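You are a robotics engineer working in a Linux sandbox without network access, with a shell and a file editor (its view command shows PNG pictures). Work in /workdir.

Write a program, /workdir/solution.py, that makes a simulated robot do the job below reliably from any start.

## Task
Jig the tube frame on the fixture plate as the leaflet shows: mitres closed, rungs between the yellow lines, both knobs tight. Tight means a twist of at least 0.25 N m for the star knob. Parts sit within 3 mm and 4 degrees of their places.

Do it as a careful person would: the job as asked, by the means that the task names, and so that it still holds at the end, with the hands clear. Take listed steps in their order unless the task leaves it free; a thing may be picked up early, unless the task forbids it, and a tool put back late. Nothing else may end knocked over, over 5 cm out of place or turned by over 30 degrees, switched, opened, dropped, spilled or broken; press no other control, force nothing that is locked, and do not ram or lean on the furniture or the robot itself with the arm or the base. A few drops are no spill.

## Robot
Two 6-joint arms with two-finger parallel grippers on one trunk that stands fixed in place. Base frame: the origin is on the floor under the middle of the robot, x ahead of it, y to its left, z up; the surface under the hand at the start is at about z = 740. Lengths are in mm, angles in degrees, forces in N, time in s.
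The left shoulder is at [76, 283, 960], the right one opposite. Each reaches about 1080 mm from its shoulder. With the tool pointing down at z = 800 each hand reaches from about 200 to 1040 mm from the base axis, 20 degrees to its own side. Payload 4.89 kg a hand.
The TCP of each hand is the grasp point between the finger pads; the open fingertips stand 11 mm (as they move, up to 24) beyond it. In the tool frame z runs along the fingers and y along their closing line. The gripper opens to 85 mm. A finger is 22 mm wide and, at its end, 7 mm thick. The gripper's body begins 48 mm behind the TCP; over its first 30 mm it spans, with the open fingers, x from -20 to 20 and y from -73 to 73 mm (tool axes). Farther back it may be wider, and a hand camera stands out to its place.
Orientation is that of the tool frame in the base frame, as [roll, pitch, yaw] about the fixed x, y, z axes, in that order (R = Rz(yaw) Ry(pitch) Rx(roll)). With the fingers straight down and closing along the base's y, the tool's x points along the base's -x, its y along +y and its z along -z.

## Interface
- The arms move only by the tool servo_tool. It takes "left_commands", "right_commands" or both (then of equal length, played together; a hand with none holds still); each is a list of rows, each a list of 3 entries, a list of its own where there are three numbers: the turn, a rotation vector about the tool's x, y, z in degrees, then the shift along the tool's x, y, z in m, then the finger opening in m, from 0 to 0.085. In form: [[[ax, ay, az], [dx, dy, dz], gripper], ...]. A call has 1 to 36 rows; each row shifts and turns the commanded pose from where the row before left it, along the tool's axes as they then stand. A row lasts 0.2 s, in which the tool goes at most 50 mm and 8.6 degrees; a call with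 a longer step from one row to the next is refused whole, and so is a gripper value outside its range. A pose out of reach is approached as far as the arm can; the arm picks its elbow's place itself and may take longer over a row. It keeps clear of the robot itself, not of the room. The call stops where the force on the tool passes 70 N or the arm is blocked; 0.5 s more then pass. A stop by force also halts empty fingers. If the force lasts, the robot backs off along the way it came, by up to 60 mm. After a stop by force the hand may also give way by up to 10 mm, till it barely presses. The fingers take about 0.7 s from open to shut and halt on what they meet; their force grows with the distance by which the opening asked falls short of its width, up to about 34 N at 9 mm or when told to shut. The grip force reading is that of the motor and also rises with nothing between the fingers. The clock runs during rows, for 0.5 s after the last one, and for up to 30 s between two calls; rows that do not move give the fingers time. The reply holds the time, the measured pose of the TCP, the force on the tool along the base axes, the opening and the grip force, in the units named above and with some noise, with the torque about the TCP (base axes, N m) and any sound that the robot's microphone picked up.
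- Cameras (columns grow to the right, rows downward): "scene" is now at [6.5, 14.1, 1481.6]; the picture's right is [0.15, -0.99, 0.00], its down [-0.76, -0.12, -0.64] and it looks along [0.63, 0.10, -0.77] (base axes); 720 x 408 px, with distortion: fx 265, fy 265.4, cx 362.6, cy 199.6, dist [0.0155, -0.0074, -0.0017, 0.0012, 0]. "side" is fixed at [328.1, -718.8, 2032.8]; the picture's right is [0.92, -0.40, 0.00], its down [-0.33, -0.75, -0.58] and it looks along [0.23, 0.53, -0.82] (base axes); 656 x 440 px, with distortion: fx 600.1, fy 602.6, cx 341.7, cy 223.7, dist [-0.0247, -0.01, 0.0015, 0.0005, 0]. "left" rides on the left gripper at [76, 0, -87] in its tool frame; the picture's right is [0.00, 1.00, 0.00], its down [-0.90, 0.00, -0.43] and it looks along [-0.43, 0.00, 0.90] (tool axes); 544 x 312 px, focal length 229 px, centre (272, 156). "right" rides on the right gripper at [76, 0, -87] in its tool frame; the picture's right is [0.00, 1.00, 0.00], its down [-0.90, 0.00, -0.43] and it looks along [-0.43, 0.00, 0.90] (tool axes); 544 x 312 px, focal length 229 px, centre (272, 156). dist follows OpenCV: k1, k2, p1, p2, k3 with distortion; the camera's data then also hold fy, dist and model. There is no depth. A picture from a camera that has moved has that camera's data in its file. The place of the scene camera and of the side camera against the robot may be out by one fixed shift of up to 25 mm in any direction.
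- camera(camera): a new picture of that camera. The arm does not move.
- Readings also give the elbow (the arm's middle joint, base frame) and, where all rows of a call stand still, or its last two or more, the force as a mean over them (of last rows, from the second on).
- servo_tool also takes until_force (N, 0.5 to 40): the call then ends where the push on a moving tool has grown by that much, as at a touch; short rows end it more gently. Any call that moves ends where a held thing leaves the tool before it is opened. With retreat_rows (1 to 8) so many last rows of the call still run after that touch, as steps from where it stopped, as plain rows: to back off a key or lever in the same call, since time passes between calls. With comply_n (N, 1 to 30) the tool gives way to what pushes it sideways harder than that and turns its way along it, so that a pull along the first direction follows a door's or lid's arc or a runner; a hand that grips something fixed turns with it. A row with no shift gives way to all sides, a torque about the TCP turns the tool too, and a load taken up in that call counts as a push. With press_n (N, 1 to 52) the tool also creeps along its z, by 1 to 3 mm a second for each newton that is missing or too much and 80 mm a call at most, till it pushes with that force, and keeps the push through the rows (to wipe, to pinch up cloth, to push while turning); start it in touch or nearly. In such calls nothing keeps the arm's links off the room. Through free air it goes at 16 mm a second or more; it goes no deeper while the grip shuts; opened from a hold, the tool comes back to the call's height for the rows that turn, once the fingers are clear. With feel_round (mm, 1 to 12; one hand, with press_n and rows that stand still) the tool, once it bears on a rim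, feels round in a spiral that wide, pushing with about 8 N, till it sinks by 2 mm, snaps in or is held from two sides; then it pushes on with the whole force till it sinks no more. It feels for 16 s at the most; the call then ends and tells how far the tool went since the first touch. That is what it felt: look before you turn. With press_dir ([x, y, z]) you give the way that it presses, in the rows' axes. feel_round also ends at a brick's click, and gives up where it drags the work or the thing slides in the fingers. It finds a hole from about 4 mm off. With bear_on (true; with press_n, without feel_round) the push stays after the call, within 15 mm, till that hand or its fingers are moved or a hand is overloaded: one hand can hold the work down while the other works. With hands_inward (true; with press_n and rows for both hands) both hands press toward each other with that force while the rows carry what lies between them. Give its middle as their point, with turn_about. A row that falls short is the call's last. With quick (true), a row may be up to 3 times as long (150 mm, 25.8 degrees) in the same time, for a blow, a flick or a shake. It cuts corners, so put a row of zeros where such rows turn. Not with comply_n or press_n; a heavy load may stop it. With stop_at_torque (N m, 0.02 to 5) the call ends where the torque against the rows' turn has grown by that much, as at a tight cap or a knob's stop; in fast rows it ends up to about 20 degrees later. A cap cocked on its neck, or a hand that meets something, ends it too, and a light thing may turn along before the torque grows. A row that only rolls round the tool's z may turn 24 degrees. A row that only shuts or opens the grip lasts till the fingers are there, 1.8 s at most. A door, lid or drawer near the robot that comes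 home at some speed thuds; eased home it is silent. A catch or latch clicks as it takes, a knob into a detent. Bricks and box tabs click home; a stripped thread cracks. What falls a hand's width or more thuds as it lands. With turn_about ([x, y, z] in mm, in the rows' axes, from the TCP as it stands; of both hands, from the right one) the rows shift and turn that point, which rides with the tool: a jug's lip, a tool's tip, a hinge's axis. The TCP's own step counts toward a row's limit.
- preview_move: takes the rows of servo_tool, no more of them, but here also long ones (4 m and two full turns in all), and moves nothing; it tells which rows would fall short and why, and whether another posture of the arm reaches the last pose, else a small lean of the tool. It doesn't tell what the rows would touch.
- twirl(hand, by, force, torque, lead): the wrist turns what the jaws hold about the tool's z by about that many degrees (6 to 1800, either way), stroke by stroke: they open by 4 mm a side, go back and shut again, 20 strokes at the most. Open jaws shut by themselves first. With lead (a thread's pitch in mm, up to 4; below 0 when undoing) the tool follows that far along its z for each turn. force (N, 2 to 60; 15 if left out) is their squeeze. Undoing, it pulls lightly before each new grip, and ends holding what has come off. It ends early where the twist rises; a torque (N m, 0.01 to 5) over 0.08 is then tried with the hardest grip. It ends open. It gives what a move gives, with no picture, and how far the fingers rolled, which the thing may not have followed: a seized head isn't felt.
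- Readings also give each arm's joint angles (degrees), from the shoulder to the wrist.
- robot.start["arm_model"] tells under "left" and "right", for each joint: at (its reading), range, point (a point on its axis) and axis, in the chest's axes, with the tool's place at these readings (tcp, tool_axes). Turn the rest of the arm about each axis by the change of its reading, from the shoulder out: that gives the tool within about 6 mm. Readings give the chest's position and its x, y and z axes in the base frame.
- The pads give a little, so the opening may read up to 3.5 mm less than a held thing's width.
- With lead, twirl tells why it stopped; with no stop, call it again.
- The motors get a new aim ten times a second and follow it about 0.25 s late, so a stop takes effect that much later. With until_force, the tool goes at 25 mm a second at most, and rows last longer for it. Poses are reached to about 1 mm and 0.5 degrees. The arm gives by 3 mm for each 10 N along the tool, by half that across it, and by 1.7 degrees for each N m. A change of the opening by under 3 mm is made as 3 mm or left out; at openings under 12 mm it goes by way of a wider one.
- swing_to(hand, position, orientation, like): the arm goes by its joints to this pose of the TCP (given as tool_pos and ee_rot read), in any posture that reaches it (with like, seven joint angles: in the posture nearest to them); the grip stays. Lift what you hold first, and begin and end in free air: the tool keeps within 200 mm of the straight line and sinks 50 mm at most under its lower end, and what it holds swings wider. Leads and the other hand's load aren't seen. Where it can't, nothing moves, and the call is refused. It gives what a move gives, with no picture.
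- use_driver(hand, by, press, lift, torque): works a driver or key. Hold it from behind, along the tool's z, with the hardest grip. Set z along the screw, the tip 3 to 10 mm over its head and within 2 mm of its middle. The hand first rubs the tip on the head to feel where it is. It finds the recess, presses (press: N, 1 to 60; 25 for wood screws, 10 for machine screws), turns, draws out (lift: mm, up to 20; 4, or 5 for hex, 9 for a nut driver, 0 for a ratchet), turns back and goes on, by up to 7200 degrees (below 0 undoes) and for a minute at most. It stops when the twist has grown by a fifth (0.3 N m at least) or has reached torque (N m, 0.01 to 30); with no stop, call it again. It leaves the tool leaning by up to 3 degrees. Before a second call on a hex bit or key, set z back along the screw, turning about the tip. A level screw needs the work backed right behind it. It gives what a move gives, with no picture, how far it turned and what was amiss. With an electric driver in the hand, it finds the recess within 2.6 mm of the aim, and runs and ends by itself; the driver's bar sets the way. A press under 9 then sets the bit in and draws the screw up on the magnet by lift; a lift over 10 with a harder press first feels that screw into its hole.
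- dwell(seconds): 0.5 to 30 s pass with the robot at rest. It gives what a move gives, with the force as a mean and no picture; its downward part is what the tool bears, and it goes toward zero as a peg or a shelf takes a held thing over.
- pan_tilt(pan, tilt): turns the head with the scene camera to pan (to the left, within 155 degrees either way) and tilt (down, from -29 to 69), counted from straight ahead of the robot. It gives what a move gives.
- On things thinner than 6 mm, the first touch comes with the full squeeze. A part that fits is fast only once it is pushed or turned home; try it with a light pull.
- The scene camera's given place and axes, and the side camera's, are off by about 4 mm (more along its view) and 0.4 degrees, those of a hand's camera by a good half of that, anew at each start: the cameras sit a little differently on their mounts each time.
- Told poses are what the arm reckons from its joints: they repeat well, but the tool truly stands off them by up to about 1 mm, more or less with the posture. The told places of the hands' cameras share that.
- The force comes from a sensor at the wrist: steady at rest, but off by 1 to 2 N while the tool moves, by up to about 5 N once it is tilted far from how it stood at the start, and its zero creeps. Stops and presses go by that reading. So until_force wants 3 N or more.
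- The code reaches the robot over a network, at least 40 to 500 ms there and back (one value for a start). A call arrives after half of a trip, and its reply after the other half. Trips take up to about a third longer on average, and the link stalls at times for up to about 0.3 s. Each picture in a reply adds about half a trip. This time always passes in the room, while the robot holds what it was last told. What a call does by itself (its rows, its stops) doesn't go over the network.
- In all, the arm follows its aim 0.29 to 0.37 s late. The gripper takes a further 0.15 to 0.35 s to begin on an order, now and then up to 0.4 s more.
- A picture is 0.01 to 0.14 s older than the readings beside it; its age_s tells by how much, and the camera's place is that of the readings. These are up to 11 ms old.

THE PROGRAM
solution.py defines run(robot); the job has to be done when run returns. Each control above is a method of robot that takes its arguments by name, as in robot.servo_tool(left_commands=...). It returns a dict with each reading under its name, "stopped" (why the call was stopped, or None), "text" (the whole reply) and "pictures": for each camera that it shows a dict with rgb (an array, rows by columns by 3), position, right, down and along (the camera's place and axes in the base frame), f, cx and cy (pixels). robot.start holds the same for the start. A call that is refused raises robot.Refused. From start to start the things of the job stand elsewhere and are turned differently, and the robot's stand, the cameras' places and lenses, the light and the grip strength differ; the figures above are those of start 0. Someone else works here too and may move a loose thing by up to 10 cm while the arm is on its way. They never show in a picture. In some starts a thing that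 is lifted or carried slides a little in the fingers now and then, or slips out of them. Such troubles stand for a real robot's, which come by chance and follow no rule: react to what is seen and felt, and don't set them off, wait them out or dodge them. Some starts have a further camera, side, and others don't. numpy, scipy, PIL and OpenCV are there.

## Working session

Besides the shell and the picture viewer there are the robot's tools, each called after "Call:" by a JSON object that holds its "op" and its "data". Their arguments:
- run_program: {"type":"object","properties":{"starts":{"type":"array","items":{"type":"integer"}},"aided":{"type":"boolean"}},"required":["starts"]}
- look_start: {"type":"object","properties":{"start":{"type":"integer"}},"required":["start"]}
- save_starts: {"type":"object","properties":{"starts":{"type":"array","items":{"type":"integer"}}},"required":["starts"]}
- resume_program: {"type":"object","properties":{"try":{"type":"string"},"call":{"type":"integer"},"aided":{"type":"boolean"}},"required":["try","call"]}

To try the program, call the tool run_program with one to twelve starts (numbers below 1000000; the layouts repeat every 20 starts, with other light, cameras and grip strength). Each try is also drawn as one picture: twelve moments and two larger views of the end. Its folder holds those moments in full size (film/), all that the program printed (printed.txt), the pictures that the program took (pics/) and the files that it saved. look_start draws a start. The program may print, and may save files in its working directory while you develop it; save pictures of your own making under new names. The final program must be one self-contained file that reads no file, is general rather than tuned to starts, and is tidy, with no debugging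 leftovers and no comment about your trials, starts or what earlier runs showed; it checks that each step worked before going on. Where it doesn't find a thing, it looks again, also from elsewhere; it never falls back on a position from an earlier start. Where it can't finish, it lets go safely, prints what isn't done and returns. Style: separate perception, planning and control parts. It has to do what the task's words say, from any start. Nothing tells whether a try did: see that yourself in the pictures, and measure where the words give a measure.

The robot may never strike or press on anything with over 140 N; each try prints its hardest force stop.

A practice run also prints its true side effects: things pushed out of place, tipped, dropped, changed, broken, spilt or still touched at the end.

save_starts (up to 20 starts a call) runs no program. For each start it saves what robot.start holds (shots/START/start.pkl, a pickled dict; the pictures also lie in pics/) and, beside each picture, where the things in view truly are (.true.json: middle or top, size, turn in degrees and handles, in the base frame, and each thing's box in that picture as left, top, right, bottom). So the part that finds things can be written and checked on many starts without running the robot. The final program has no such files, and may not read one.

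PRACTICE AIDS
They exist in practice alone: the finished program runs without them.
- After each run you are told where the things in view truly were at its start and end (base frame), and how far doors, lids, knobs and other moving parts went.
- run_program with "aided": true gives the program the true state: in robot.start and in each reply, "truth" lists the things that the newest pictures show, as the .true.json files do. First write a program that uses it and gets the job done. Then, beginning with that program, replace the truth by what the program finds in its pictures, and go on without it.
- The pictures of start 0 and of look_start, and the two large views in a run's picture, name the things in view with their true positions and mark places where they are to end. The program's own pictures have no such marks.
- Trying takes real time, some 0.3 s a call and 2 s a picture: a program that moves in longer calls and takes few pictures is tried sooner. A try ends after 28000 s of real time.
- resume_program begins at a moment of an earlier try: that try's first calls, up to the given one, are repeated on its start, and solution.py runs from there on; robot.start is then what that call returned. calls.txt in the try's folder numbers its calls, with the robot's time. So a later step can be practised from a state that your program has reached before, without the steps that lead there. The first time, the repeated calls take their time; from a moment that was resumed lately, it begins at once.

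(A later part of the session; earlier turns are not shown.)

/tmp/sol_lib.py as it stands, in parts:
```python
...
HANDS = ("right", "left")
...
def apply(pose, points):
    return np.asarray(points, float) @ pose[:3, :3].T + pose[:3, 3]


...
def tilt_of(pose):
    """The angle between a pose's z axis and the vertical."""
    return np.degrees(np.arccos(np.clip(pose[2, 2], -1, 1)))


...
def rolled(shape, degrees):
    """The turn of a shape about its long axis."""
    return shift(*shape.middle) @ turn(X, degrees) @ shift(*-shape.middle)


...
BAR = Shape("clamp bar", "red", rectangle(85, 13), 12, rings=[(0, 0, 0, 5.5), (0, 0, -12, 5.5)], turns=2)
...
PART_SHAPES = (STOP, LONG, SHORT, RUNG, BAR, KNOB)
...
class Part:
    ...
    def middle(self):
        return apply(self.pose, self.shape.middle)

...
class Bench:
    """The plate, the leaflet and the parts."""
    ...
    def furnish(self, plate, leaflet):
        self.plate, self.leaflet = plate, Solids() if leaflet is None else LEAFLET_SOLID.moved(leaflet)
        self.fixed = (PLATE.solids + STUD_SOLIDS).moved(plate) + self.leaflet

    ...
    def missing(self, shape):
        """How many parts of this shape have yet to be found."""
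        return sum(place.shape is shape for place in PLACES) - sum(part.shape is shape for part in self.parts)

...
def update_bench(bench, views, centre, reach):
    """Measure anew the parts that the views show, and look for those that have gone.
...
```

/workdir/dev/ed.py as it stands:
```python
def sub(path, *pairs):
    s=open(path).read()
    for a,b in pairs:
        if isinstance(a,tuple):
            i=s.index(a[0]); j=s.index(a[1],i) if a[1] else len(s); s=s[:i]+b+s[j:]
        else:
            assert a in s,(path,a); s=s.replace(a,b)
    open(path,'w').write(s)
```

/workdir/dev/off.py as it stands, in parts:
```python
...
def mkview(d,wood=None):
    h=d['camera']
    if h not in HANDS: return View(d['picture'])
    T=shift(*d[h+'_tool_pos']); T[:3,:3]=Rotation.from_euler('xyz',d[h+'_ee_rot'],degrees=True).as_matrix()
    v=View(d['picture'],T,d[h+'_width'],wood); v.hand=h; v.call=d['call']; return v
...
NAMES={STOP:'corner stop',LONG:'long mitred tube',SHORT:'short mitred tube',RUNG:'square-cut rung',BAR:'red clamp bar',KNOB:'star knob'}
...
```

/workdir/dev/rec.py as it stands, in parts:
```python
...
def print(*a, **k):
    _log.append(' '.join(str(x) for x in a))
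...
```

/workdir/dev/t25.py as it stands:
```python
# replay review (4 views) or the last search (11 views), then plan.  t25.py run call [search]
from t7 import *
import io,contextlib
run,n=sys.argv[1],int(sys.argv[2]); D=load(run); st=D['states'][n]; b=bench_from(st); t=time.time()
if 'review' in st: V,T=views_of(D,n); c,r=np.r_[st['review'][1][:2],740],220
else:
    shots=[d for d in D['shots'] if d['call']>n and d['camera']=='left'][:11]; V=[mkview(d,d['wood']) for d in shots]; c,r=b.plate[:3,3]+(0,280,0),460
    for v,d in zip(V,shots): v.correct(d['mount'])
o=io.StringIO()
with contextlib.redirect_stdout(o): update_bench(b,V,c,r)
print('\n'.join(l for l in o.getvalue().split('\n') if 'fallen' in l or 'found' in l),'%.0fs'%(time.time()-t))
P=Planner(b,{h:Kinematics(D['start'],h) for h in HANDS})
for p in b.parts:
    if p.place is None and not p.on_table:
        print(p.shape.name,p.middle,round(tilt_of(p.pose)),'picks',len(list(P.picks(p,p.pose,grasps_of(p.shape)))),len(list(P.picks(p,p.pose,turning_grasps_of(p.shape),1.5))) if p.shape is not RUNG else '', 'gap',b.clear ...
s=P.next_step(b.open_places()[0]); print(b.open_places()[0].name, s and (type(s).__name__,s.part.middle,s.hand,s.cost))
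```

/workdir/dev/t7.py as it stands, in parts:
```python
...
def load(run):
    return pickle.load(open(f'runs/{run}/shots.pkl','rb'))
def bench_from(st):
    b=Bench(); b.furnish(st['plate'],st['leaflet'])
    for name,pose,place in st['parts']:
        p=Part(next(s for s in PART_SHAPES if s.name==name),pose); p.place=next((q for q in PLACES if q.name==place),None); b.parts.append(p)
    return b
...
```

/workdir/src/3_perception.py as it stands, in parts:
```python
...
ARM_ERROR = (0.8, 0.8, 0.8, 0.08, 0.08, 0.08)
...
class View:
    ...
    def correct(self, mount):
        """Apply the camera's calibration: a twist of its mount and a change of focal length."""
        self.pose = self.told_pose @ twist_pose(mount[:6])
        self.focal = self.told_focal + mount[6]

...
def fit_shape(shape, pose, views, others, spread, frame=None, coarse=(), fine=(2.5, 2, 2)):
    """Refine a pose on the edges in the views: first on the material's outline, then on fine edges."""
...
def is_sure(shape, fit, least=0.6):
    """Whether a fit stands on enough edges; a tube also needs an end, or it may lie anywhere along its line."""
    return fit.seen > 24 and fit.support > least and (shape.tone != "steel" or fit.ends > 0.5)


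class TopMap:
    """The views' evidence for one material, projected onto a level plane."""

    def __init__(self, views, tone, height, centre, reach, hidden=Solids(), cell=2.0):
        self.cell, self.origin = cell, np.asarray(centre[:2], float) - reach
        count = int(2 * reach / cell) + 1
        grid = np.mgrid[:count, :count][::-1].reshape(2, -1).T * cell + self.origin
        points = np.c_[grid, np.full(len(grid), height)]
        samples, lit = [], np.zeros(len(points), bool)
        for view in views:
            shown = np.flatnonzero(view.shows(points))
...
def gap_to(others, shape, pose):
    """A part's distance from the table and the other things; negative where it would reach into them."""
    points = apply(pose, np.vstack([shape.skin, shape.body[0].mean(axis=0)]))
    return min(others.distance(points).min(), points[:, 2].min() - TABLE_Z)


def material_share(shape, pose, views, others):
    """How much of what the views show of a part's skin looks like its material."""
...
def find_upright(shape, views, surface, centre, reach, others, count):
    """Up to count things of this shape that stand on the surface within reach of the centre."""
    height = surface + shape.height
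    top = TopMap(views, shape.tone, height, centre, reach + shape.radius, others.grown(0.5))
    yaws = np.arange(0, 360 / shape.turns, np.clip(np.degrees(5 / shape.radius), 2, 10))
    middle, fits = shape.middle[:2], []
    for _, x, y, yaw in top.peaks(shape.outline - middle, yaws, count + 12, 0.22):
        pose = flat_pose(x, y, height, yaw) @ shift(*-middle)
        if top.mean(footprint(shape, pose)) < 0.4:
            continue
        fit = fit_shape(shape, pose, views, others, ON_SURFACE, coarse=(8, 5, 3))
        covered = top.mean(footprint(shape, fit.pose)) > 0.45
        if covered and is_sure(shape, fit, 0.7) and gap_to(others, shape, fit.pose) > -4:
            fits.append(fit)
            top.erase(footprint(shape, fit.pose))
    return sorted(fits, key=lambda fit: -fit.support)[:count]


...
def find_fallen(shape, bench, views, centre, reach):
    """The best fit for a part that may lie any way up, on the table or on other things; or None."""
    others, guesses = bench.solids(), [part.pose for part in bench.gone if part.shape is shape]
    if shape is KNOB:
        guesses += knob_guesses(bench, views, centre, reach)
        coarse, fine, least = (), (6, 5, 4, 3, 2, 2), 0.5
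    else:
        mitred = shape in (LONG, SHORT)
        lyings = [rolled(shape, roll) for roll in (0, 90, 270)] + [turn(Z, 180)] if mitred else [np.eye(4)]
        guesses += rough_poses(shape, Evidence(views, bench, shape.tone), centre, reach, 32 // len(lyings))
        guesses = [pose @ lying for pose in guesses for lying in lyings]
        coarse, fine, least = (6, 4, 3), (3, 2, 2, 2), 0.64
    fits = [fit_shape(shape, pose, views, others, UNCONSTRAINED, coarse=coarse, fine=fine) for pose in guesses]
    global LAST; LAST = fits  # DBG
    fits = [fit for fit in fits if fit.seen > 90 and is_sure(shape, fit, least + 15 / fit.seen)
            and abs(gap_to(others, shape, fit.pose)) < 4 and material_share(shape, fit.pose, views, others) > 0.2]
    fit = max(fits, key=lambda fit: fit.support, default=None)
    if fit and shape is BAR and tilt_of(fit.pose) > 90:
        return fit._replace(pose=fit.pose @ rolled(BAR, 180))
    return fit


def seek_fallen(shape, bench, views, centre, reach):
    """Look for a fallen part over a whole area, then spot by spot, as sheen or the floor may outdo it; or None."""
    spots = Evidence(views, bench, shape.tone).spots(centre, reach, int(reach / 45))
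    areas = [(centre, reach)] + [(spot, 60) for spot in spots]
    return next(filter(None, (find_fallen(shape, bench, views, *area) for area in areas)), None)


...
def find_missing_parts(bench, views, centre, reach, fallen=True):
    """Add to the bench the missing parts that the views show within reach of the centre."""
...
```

```bash
cd /workdir && cat > /tmp/e1.py <<'EOF'
import sys; sys.path.insert(0,'/workdir/dev')
from ed import sub
sub('src/3_perception.py',
('''

class TopMap:''','''

def is_confirmed(shape, fit, views, others, least):
    """Whether a fit is sure in all views together, or in most of them singly; far from the plate they differ by mm."""
    if is_sure(shape, fit, least) or fit.support < 0.45:
        return is_sure(shape, fit, least)
    singles = [fit_shape(shape, fit.pose, [view], others, ARM_ERROR, fine=(3, 2)) for view in views]
    votes = [is_sure(shape, single, 0.85) for single in singles if single.seen > 24]
    return sum(votes) >= max(2, 0.7 * len(votes))


class TopMap:'''),
('''        if covered and is_sure(shape, fit, 0.7) and gap_to(others, shape, fit.pose) > -4:
''','''        if covered and gap_to(others, shape, fit.pose) > -4 and is_confirmed(shape, fit, views, others, 0.7):
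'''),
(('''    fits = [fit for fit in fits if fit.seen > 90''','''def seek_fallen'''),'''    for fit in sorted(fits, key=lambda fit: -fit.support):
        if (fit.seen > 90 and abs(gap_to(others, shape, fit.pose)) < 4
                and is_confirmed(shape, fit, views, others, least + 15 / fit.seen)
                and material_share(shape, fit.pose, views, others) > 0.2):
            return fit._replace(pose=fit.pose @ rolled(BAR, 180)) if shape is BAR and tilt_of(fit.pose) > 90 else fit
    return None


'''))
EOF
python3 /tmp/e1.py; cat > dev/t27.py <<'EOF'
# replay surveys: all parts found and where?  t27.py runs...
from t7 import *
import io,contextlib
for run in sys.argv[1:]:
    D=load(run); n=min(D['states']); st=D['states'][n]; b=Bench(); b.furnish(st['plate'],st['leaflet'])
    shots=[d for d in D['shots'] if d['camera'] in HANDS][1:19]; V=[mkview(d,d['wood']) for d in shots]
    for v,d in zip(V,shots): v.correct(st['mounts'][d['camera']])
    with contextlib.redirect_stdout(io.StringIO()): find_missing_parts(b,V,apply(b.plate,(50,0,0)),580,fallen=False)
    T=[t for d in shots for t in d['truth']]
    err=[min(np.linalg.norm((p.middle-t['centre'])[:2]) for t in T if t['name']==NAMES[p.shape]) for p in b.parts]
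    print(run,len(b.parts),'%.1f'%max(err),end=' | ',flush=True)
EOF
(python3 dev/t27.py 036_start113 035_start106 035_start102 034_start6 034_start18 035_start108; echo; python3 dev/t25.py 036_start113 285) > /tmp/o1.txt 2>&1 & head -30 dev/t17.py; wait; cat /tmp/o1.txt
```

```text
# false knob fits where no knob is missing
from t7 import *
for run in sys.argv[1:]:
    D=load(run)
    for n,st in list(D['states'].items())[:60]:
        if 'review' not in st or sum(p[0]=='star knob' for p in st['parts'])<2: continue
        b=bench_from(st); V,T=views_of(D,n); c=np.r_[st['review'][1][:2],740]
        import io,contextlib
        with contextlib.redirect_stdout(io.StringIO()): update_bench(b,V,c,220)
        f=find_fallen(KNOB,b,V,c,220); others=b.solids()
        def gap(g): skin=apply(g.pose,KNOB.skin); return min(others.distance(skin).min(),skin[:,2].min()-740)
        g=max([g for g in S.LAST if g.seen>90 and abs(gap(g))<4],key=lambda g:g.support,default=None)
        print(run,n,'FALSE' if f else '',g and (round(g.support,2),g.seen,apply(g.pose,KNOB.middle).round()),flush=True)
036_start113 14 2.3 | 035_start106 13 1.8 | 035_start102 14 1.2 | 034_start6 14 1.8 | 034_start18 14 1.7 | 035_start108 14 1.8 | 
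  found long tube []
  fallen long tube [704.5 503.  769. ] tilt 92.4 s0.72 w0.83 n901
  found short tube [(array([581., 363.]), 0.71)]
  fallen short tube [580.5 362.7 752.4] tilt 1.3 s0.69 w0.74 n660
  found rung [(array([922., 421.]), 0.56)]
  fallen rung [921.6 420.  754.6] tilt 2.5 s0.58 w0.44 n698 74s
long tube [704.45 503.   768.99] 92 picks 0 6 gap 9.556306750696535
near long tube ('Leg', array([704.45, 503.  , 768.99]), 'left', np.float64(11.04849525096476))
```

```bash
cd /workdir && head -24 runs/035_start106/log.txt | grep "found\|fallen" | cut -c1-170; cat > dev/t28.py <<'EOF'
# replay all reviews; flag parts off the truth and missing ones.  t28.py runs...
from t7 import *
import io,contextlib
for run in sys.argv[1:]:
    D=load(run); k=0; t0=time.time()
    for n,st in D['states'].items():
        if 'review' not in st: continue
        b=bench_from(st); before=list(b.parts)
        if not any(b.missing(s) for s in PART_SHAPES): continue
        shots=[d for d in D['shots'] if n<d['call']<=st.get('end',n+9)]; V=[mkview(d,d['wood']) for d in shots]
        for v,d in zip(V,shots): v.correct(d['mount'])
        with contextlib.redirect_stdout(io.StringIO()): update_bench(b,V,np.r_[st['review'][1][:2],740],220)
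        T=[t for d in shots for t in d['truth']]; k+=1
        for p in b.parts:
            if p not in before:
                e=min([np.linalg.norm(p.middle-t['centre']) for t in T if t['name']==NAMES[p.shape]] or [999])
                if e>3.5: print(run,n,'OFF',p.shape.name,p.middle.round(),round(tilt_of(p.pose)),'%.1f'%e,flush=True)
        m=[s.name for s in PART_SHAPES if b.missing(s)]
        if m: print(run,n,'missing',m,flush=True)
    print(run,k,'reviews %.0fs'%(time.time()-t0),flush=True)
EOF
python3 dev/t28.py 034_start18 034_start1 034_start2 036_start110 > /tmp/o1.txt 2>&1 & python3 dev/t28.py 034_start3 034_start5 034_start6 036_start111 > /tmp/o2.txt 2>&1; wait; cat /tmp/o1.txt /tmp/o2.txt
```

```text
  found corner stop [(array([ 526., -450.]), 0.85), (array([ 754., -483.]), 0.81), (array([ 711., -326.]), 0.79)]
  found long tube [(array([701., 269.]), 0.99), (array([711., 185.]), 0.97)]
  found short tube [(array([612., 376.]), 0.99), (array([691., 314.]), 0.97)]
  found rung [(array([815., 451.]), 1.0), (array([953., 268.]), 0.98)]
  found clamp bar [(array([ 888., -188.]), 0.94), (array([913.,  63.]), 0.92)]
  found star knob [(array([ 833., -335.]), 0.97), (array([ 904., -383.]), 0.94)]
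  found corner stop [(array([ 595., -296.]), 0.77)]
  fallen corner stop [ 753.8 -483.4  755.4] tilt 0.6 s0.71 w1.00 n976
034_start18 248 missing ['rung']
034_start18 12 reviews 127s
034_start1 160 OFF long tube [827. 143. 787.] 89 25.1
034_start1 525 OFF rung [796.  -4. 774.] 1 999.0
034_start1 17 reviews 109s
034_start2 70 OFF corner stop [600. -50. 778.] 178 11.6
034_start2 11 reviews 84s
036_start110 8 reviews 36s
034_start3 161 OFF long tube [825. 143. 787.] 91 26.5
034_start3 11 reviews 97s
034_start5 165 missing ['long tube']
034_start5 12 reviews 123s
034_start6 399 missing ['rung']
034_start6 14 reviews 123s
036_start111 12 reviews 75s
```

```bash
cd /workdir && ls && ls runs | tail -40 && wc -l src/*.py && cat build.sh lg.sh
```

```text
__pycache__
build.sh
dev
lay.py
lg.sh
pics
runs
shots
solution.py
src
src_v1
src_v2
src_v3
start0
020_start4
021_start0
021_start1
021_start18
021_start19
022_start0
023_start0
024_start0
025_start18
026_start18
027_start18
028_start13
029_start13
030_start13
031_start0
032_start13
033_start13
034_start1
034_start18
034_start2
034_start3
034_start5
034_start6
035_start100
035_start101
035_start102
035_start103
035_start104
035_start105
035_start106
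035_start107
035_start108
035_start109
036_start110
036_start111
036_start112
036_start113
036_start114
036_start115
037_start112
  293 src/1_geometry.py
  137 src/2_bench.py
  606 src/3_perception.py
  393 src/4_planning.py
  160 src/5_control.py
  347 src/6_job.py
 1936 total
#!/bin/bash
# ./build.sh dev [extra] | ./build.sh final
cd /workdir
if [ "$1" = final ]; then cat src/[1-9]*.py | grep -v '# DBG$' > solution.py; else cat src/[1-9]*.py $2 dev/rec.py > solution.py; fi
python3 -m py_compile solution.py && wc -l solution.py
#!/bin/bash
for r in "$@"; do echo "=== $r"; grep -v "^    \(confirm\|closed\|held0\|held1\|plate\|settle\|stop gap\|snug\|seated\|twirl\)\|^     check\|^\[\|  found\|^right\|^left\|torque asked\|    pull 0\|    pull -0\|    slid\|on purpose\|TROUBLE" runs/$r/log.txt; done
```

```bash
cd /workdir && cat src/1_geometry.py src/2_bench.py
```

```text
"""Jig the tube frame on the fixture plate, in the order of the leaflet.

Corner stops, long tubes, short tubes, rungs, clamp bars, star knobs. Every part
is located with a hand camera before it is gripped, measured in the fingers
against the plate's holes before it is lowered, and inspected after release.
Poses are 4 x 4 matrices in the base frame; lengths are mm, angles degrees.
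"""
from collections import Counter, namedtuple
from functools import cached_property, lru_cache
from itertools import islice, product

import cv2
import numpy as np
from scipy.ndimage import map_coordinates
from scipy.optimize import least_squares
from scipy.spatial import ConvexHull
from scipy.spatial.transform import Rotation

# =============================================================================
# Geometry: poses, solids and the shapes of the things
# =============================================================================

X, Y, Z = np.eye(3)
TABLE_Z = 740.0
HANDS = ("right", "left")
SIDE = {"left": 1, "right": -1}


def unit(vector):
    return vector / np.linalg.norm(vector)


def shift(x=0.0, y=0.0, z=0.0):
    pose = np.eye(4)
    pose[:3, 3] = x, y, z
    return pose


def turn(axis, degrees):
    pose = np.eye(4)
    pose[:3, :3] = cv2.Rodrigues(np.radians(degrees) * np.asarray(axis, float))[0]
    return pose


def flat_pose(x, y, z, yaw):
    return shift(x, y, z) @ turn(Z, yaw)


def twist_pose(twist):
    """The pose with shift twist[:3] and rotation vector twist[3:]."""
    return shift(*twist[:3]) @ turn(twist[3:], 1.0)


def pose_twist(pose):
    """A pose's shift and rotation vector."""
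    return np.r_[pose[:3, 3], Rotation.from_matrix(pose[:3, :3]).as_rotvec(degrees=True)]


def inverse(pose):
    result = np.eye(4)
    result[:3, :3] = pose[:3, :3].T
    result[:3, 3] = -pose[:3, 3] @ pose[:3, :3]
    return result


def apply(pose, points):
    return np.asarray(points, float) @ pose[:3, :3].T + pose[:3, 3]


def yaw_of(pose):
    return np.degrees(np.arctan2(pose[1, 0], pose[0, 0]))


def tilt_of(pose):
    """The angle between a pose's z axis and the vertical."""
    return np.degrees(np.arccos(np.clip(pose[2, 2], -1, 1)))


def raised(pose, height):
    return shift(z=height) @ pose


def heading(yaw):
    return turn(Z, yaw)[:3, 0]


def rectangle(half_x, half_y):
    return np.array([(-half_x, -half_y), (half_x, -half_y), (half_x, half_y), (-half_x, half_y)], float)


def circle(x, y, radius, count):
    angle = np.arange(count) * 2 * np.pi / count
    return np.c_[x + radius * np.cos(angle), y + radius * np.sin(angle)]


def prism(outline, low, high):
    return np.array([(x, y, z) for x, y in outline for z in (low, high)], float)


class Solids:
    """A union of convex solids, each given by its planes (normal, offset)."""

    def __init__(self, blocks=()):
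        self.blocks = list(blocks)

    @classmethod
    def around(cls, *corner_sets):
        return cls(np.unique(ConvexHull(corners).equations.round(6), axis=0) for corners in corner_sets)

    def __add__(self, other):
        return Solids(self.blocks + other.blocks)

    def moved(self, pose):
        back = inverse(pose)
        return Solids(block @ back for block in self.blocks)

    def grown(self, margin):
        return Solids(block - (0, 0, 0, margin) for block in self.blocks)

    def distance(self, points):
        """A lower bound of each point's distance; negative inside."""
        least = np.full(len(points), np.inf)
        for block in self.blocks:
            least = np.minimum(least, (block[:, :3] @ points.T + block[:, 3:]).max(axis=0))
        return least

    def hide(self, eye, points):
        """Which points lie behind or in a solid, as seen from the eye."""
        hidden = np.zeros(len(points), bool)
        for block in self.blocks:
            near, far = block[:, :3] @ eye[:, None] + block[:, 3:], block[:, :3] @ points.T + block[:, 3:]
            maybe = ~((near > 0) & (far > 0)).any(axis=0)
            if maybe.any():
                far = far[:, maybe]
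                crossing = near / np.where(near == far, 1e-9, near - far)
                enter = np.where(near > 0, crossing, 0.0).max(axis=0)
                leave = np.where((near <= 0) & (far > 0), crossing, 1.0).min(axis=0)
                hidden[maybe] |= enter < leave
        return hidden


def surface_points(corners, spacing):
    """Points spread over the surface of the corners' convex hull."""
    points = []
    for triangle in corners[ConvexHull(corners).simplices]:
        count = int(np.linalg.norm(triangle - np.roll(triangle, 1, 0), axis=1).max() / spacing) + 1
        weights = [(i, j, count - i - j) for i in range(count + 1) for j in range(count + 1 - i)]
        points.append(np.array(weights) @ triangle / count)
    points = np.vstack(points)
    keep = np.unique(np.round(points / spacing), axis=0, return_index=True)[1]
    return np.vstack([corners, points[keep]])


class Shape:
    """An upright prism with its top face at z = 0 and round pegs below, and the edges that a camera can see of it.

    Each edge sample has a point, a tangent and the normals of the two faces that
    meet there. Marks (holes, pin heads, painted lines) are edges within a face.
    """

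    def __init__(self, name, tone, outline, depth, convex=None, foot=(), pegs=(), rings=(), lines=(),
                 spacing=2.5, turns=1, rounded=False):
        self.name, self.tone, self.depth, self.turns = name, tone, depth, turns
        self.outline = np.array(outline, float)
        self.body = [prism(piece, -depth, 0) for piece in convex or [outline]]
        self.pieces = self.body + list(foot) + [prism(circle(x, y, radius, 8), -depth - length, -depth)
                                                for x, y, radius, length in pegs]
        self.solids = Solids.around(*self.pieces)
        self.corners = np.vstack(self.pieces)
        self.height = -self.corners[:, 2].min()
        self.middle = (self.corners.min(axis=0) + self.corners.max(axis=0)) / 2
        self.radius = np.linalg.norm(self.corners - self.middle, axis=1).max()
        samples = self._body_edges(spacing, rounded) + self._peg_edges(pegs) + self._marks(rings, lines, spacing)
        self.points, self.tangents, self.face_a, self.face_b, self.edge_ids = map(np.array, zip(*samples))
        self.is_mark, self.is_peg = self.edge_ids < 0, self.points[:, 2] < -depth - 1

    @cached_property
    def skin(self):
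        return np.vstack([surface_points(piece, 6.0) for piece in self.pieces])

    @staticmethod
    def _along(start, end, spacing):
        length = np.linalg.norm(end - start)
        inset = min(2.0 / length, 0.5)
        count = max(1, int(round((length - 4) / min(spacing, length / 8))) + 1) if inset < 0.5 else 1
        return [(start + t * (end - start), (end - start) / length) for t in np.linspace(inset, 1 - inset, count)]

    def _body_edges(self, spacing, rounded):
        top = np.c_[self.outline, np.zeros(len(self.outline))]
        sides = [unit(np.cross(end - start, Z)) for start, end in zip(top, np.roll(top, -1, 0))]
        low, samples = -self.depth * Z, []
        for i, (start, end) in enumerate(zip(top, np.roll(top, -1, 0))):
            edges = [(start, end, Z, sides[i]), (start + low, end + low, -Z, sides[i])]
            if not rounded:
                edges.append((start, start + low, sides[i - 1], sides[i]))
            for k, (a, b, face_a, face_b) in enumerate(edges):
                number = 3 * (6 * i // len(top)) + k
                samples += [(p, t, face_a, face_b, number) for p, t in self._along(a, b, spacing)]
        return samples

    def _peg_edges(self, pegs):
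        return [(np.array([x + radius * px, y + radius * py, -self.depth - length]), np.array([-py, px, 0]),
                 -Z, np.array([px, py, 0]), 100 + number)
                for number, (x, y, radius, length) in enumerate(pegs) for px, py in circle(0, 0, 1, 16)]

    def _marks(self, rings, lines, spacing):
        samples = []
        for x, y, z, radius in rings:
            face = -Z if z < 0 else Z
            for px, py in circle(0, 0, 1, 20):
                point = np.array([x + radius * px, y + radius * py, z])
                samples.append((point, np.array([-py, px, 0]), face, face, -1))
        for start, end in lines:
            samples += [(p, t, Z, Z, -2) for p, t in self._along(np.array(start), np.array(end), spacing)]
        return samples


def rolled(shape, degrees):
    """The turn of a shape about its long axis."""
    return shift(*shape.middle) @ turn(X, degrees) @ shift(*-shape.middle)


def mitred_tube(name, length):
    half = length / 2
    return Shape(name, "steel", [(25 - half, -12.5), (half - 25, -12.5), (half, 12.5), (-half, 12.5)], 25)


STOP_PINS = ((0, 0), (50, 0), (0, 50))
STUDS = ((0, -100), (0, 100))
STUD_HEIGHT = 47.0
RUNG_Y = 50.0
STAR = circle(0, 0, 1, 36) * (18.4 + 1.13 * np.cos(np.arange(36) * np.pi / 3))[:, None]

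STOP = Shape("corner stop", "blue", [(-12, -12), (62, -12), (62, 12), (12, 12), (12, 62), (-12, 62)], 20,
             convex=[rectangle(37, 12) + (25, 0), rectangle(12, 37) + (0, 25)],
             pegs=[(x, y, 7.5, 11) for x, y in STOP_PINS], rings=[(x, y, 0, 5) for x, y in STOP_PINS], rounded=True)
LONG = mitred_tube("long tube", 324.5)
SHORT = mitred_tube("short tube", 174.4)
RUNG = Shape("rung", "steel", rectangle(62.25, 12.5), 25, turns=2)
BAR = Shape("clamp bar", "red", rectangle(85, 13), 12, rings=[(0, 0, 0, 5.5), (0, 0, -12, 5.5)], turns=2)
KNOB = Shape("star knob", "black", STAR, 16, convex=[STAR[::6]], pegs=[(0, 0, 10, 10)],
             rings=[(0, 0, 0, 5.1), (0, 0, -26, 5.1)], turns=6, rounded=True)
HUB = Shape("knob's hub", "brass", circle(0, 0, 10, 12), 10, rounded=True)
PLATE = Shape("fixture plate", "plate", rectangle(125, 200), 12, spacing=6.0, turns=2,
              foot=[prism(rectangle(115, 190), -22, -12)],
              rings=[(x, y, 0, 8) for x in range(-100, 101, 50) for y in range(-175, 176, 50)],
              lines=[((-60, side * RUNG_Y + offset, 0), (60, side * RUNG_Y + offset, 0))
                     for side in (-1, 1) for offset in (-16.5, -13.1, 13.1, 16.5)])
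STUD_SOLIDS = Solids.around(*[prism(circle(x, y, 5.4, 8), 0, STUD_HEIGHT) for x, y in STUDS])
LEAFLET_SOLID = Solids.around(np.array([(x, y, z) for x, z in ((0, 0), (130, 267), (193, 0)) for y in (-211, 211)]))
PART_SHAPES = (STOP, LONG, SHORT, RUNG, BAR, KNOB)

HAND_DOWN = np.diag([-1.0, 1.0, -1.0, 1.0])
CAMERA_IN_TOOL = np.array([76.0, 0.0, -87.0])


def tip_reach(opening):
    """How far the fingertips stand beyond the TCP at this opening."""
    return np.sqrt(57.0 ** 2 - (opening / 2 - 4.9) ** 2) - 32.4


def finger_pieces(opening):
    """The corners of the convex pieces of both fingers, in the tool frame."""
    pad, tip = opening / 2, tip_reach(opening)
    profiles = (
        (11.0, [(pad, tip), (pad + 7.5, tip), (pad + 10, tip - 12), (pad + 10, tip - 38), (pad, tip - 38)]),
        (14.0, [(pad + 2, tip - 35), (pad + 21, tip - 34), (pad + 31, tip - 42), (68, -72), (66, -90), (14, -90)]),
        (20.0, [(pad + 1, tip - 40), (pad + 15, tip - 40), (21, -85), (6, -85)]))
    return [np.array([(x, side * y, z) for y, z in profile for x in (-half, half)])
            for side in (-1, 1) for half, profile in profiles]


@lru_cache(maxsize=None)
def finger_solids(opening):
    return Solids.around(*finger_pieces(opening))


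@lru_cache(maxsize=None)
def hand_skin(opening):
    """Points on the fingers, the gripper's body, the camera and the wrist, in the tool frame."""
    body = [prism(circle(0, 0, 44, 10), -290, -62), prism(rectangle(82, 25) + (19, 0), -125, -68)]
    return np.vstack([surface_points(piece, 5.0) for piece in finger_pieces(opening)]
                     + [surface_points(piece, 14.0) for piece in body])


def hand_pose(point, yaw, pitch=0.0, roll=0.0):
    """A tool pose with the camera looking toward yaw; pitch swings the fingers that way."""
    return shift(*point) @ turn(Z, yaw) @ turn(Y, -pitch) @ turn(X, roll) @ HAND_DOWN


def camera_pose(point, yaw, pitch=0.0):
    """The tool pose that puts the hand's camera at this point."""
    return hand_pose(point, yaw, pitch) @ shift(*-CAMERA_IN_TOOL)


# =============================================================================
# The bench: the places that the leaflet shows and what is known of the table
# =============================================================================

Place = namedtuple("Place", "name shape pose")

# In the leaflet's order, with poses in the plate's frame.
PLACES = [
    Place("near right corner stop", STOP, flat_pose(-100, -175, 20, 0)),
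    Place("far right corner stop", STOP, flat_pose(100, -175, 20, 90)),
    Place("near left corner stop", STOP, flat_pose(-100, 175, 20, 270)),
    Place("far left corner stop", STOP, flat_pose(100, 175, 20, 180)),
    Place("far long tube", LONG, flat_pose(75, 0, 25, -90)),
    Place("near long tube", LONG, flat_pose(-75, 0, 25, 90)),
    Place("right short tube", SHORT, flat_pose(0, -150, 25, 180)),
    Place("left short tube", SHORT, flat_pose(0, 150, 25, 0)),
    Place("right rung", RUNG, flat_pose(0, -RUNG_Y, 25, 0)),
    Place("left rung", RUNG, flat_pose(0, RUNG_Y, 25, 0)),
    Place("right clamp bar", BAR, flat_pose(*STUDS[0], 37, 0)),
    Place("left clamp bar", BAR, flat_pose(*STUDS[1], 37, 0)),
    Place("right star knob", KNOB, flat_pose(*STUDS[0], 63, 0)),
    Place("left star knob", KNOB, flat_pose(*STUDS[1], 63, 0))]

PLACE_MM, PLACE_DEGREES = 2.5, 3.0


class Part:
    """A part as it was last seen, and the place that it is seated in, if any."""

    def __init__(self, shape, pose):
        self.shape, self.pose = shape, pose
        self.place, self.tight = None, False

    @property
    def middle(self):
        return apply(self.pose, self.shape.middle)

    @property
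    def solids(self):
        return self.shape.solids.moved(self.pose)

    @property
    def on_table(self):
        return tilt_of(self.pose) < 2 and abs(self.pose[2, 3] - self.shape.height - TABLE_Z) < 3


class Bench:
    """The plate, the leaflet and the parts."""

    def __init__(self):
        self.plate, self.leaflet, self.fixed = None, Solids(), Solids()
        self.parts, self.gone = [], []

    def furnish(self, plate, leaflet):
        self.plate, self.leaflet = plate, Solids() if leaflet is None else LEAFLET_SOLID.moved(leaflet)
        self.fixed = (PLATE.solids + STUD_SOLIDS).moved(plate) + self.leaflet

    def solids_of_parts(self, without=None):
        return sum((part.solids for part in self.parts if part is not without), Solids())

    def solids(self, without=None):
        return self.fixed + self.solids_of_parts(without)

    def clearance(self, points, without=None):
        """The least distance of the points from the things on the table."""
        low, high = points.min(axis=0), points.max(axis=0)
        least = self.fixed.distance(points).min()
        for part in self.parts:
            middle, reach = part.middle, part.shape.radius + 30
            if part is not without and (middle > low - reach).all() and (middle < high + reach).all():
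                near = points[np.abs(points[:, 2] - middle[2]) < reach]
                least = min(least, part.solids.distance(near).min(initial=np.inf))
        return least

    def is_inside(self, point):
        """Whether the point lies well within the part of the table that the things stand on."""
        return (np.abs(point - self.plate[:3, 3])[:2] < (300, 480)).all() and point[0] > self.plate[0, 3] - 230

    def lose(self, part):
        """Take a part off the bench; where it was last seen stays a hint for the search."""
        if part in self.parts:
            self.parts.remove(part)
            self.gone = self.gone[-3:] + [part]

    def loose(self, shape):
        return [part for part in self.parts if part.shape is shape and part.place is None]

    def strays(self):
        """The loose parts that lie on or across the plate, apart from a knob that has started on a stud."""
        studs = [place for place in PLACES if place.shape is KNOB]
        return [part for part in self.parts if part.place is None
                and (np.abs(apply(inverse(self.plate) @ part.pose, part.shape.skin))[:, :2] < (122, 197)).all(1).any()
                and not any(self.on_stud(part, place) for place in studs)]

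    def missing(self, shape):
        """How many parts of this shape have yet to be found."""
        return sum(place.shape is shape for place in PLACES) - sum(part.shape is shape for part in self.parts)

    def open_places(self):
        return [place for place in PLACES if not any(part.place is place for part in self.parts)]

    def targets(self, place):
        """The poses that fill the place; a symmetric part has several."""
        return [self.plate @ place.pose @ turn(Z, 360 * k / place.shape.turns) for k in range(place.shape.turns)]

    def misfit(self, pose, place):
        """How far a part with this pose is from the place, as mm and degrees."""
        middle = place.shape.middle
        errors = [inverse(target) @ pose for target in self.targets(place)]
        angle = min(np.linalg.norm(pose_twist(error)[3:]) for error in errors)
        return np.linalg.norm(apply(errors[0], middle) - middle), tilt_of(pose) if place.shape is KNOB else angle

    def fills(self, pose, place, leeway=1.0):
        distance, angle = self.misfit(pose, place)
        return distance < leeway * PLACE_MM and angle < leeway * PLACE_DEGREES

    def note_seated(self):
        """Give the open places to the parts that lie in them; a knob has to have been tightened."""
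        for place in self.open_places():
            for part in self.loose(place.shape):
                if self.fills(part.pose, place) and (part.tight or part.shape is not KNOB):
                    part.place = place

    def is_clamped(self, part):
        """Whether a bar lies across the seated part, or a tight knob holds it."""
        if part.place is None:
            return False
        if part.shape in (BAR, KNOB):
            return any(other.tight and np.linalg.norm(other.middle - part.middle) < 40 for other in self.parts)
        return part.shape in (STOP, LONG) and any(other.shape is BAR and other.place for other in self.parts)

    def on_stud(self, part, place):
        """Whether the part is a knob that has started on this place's stud."""
        offset = (part.pose - self.targets(place)[0])[:3, 3]
        return part.shape is KNOB and np.hypot(*offset[:2]) < 3 and offset[2] < 14 and tilt_of(part.pose) < 6
```

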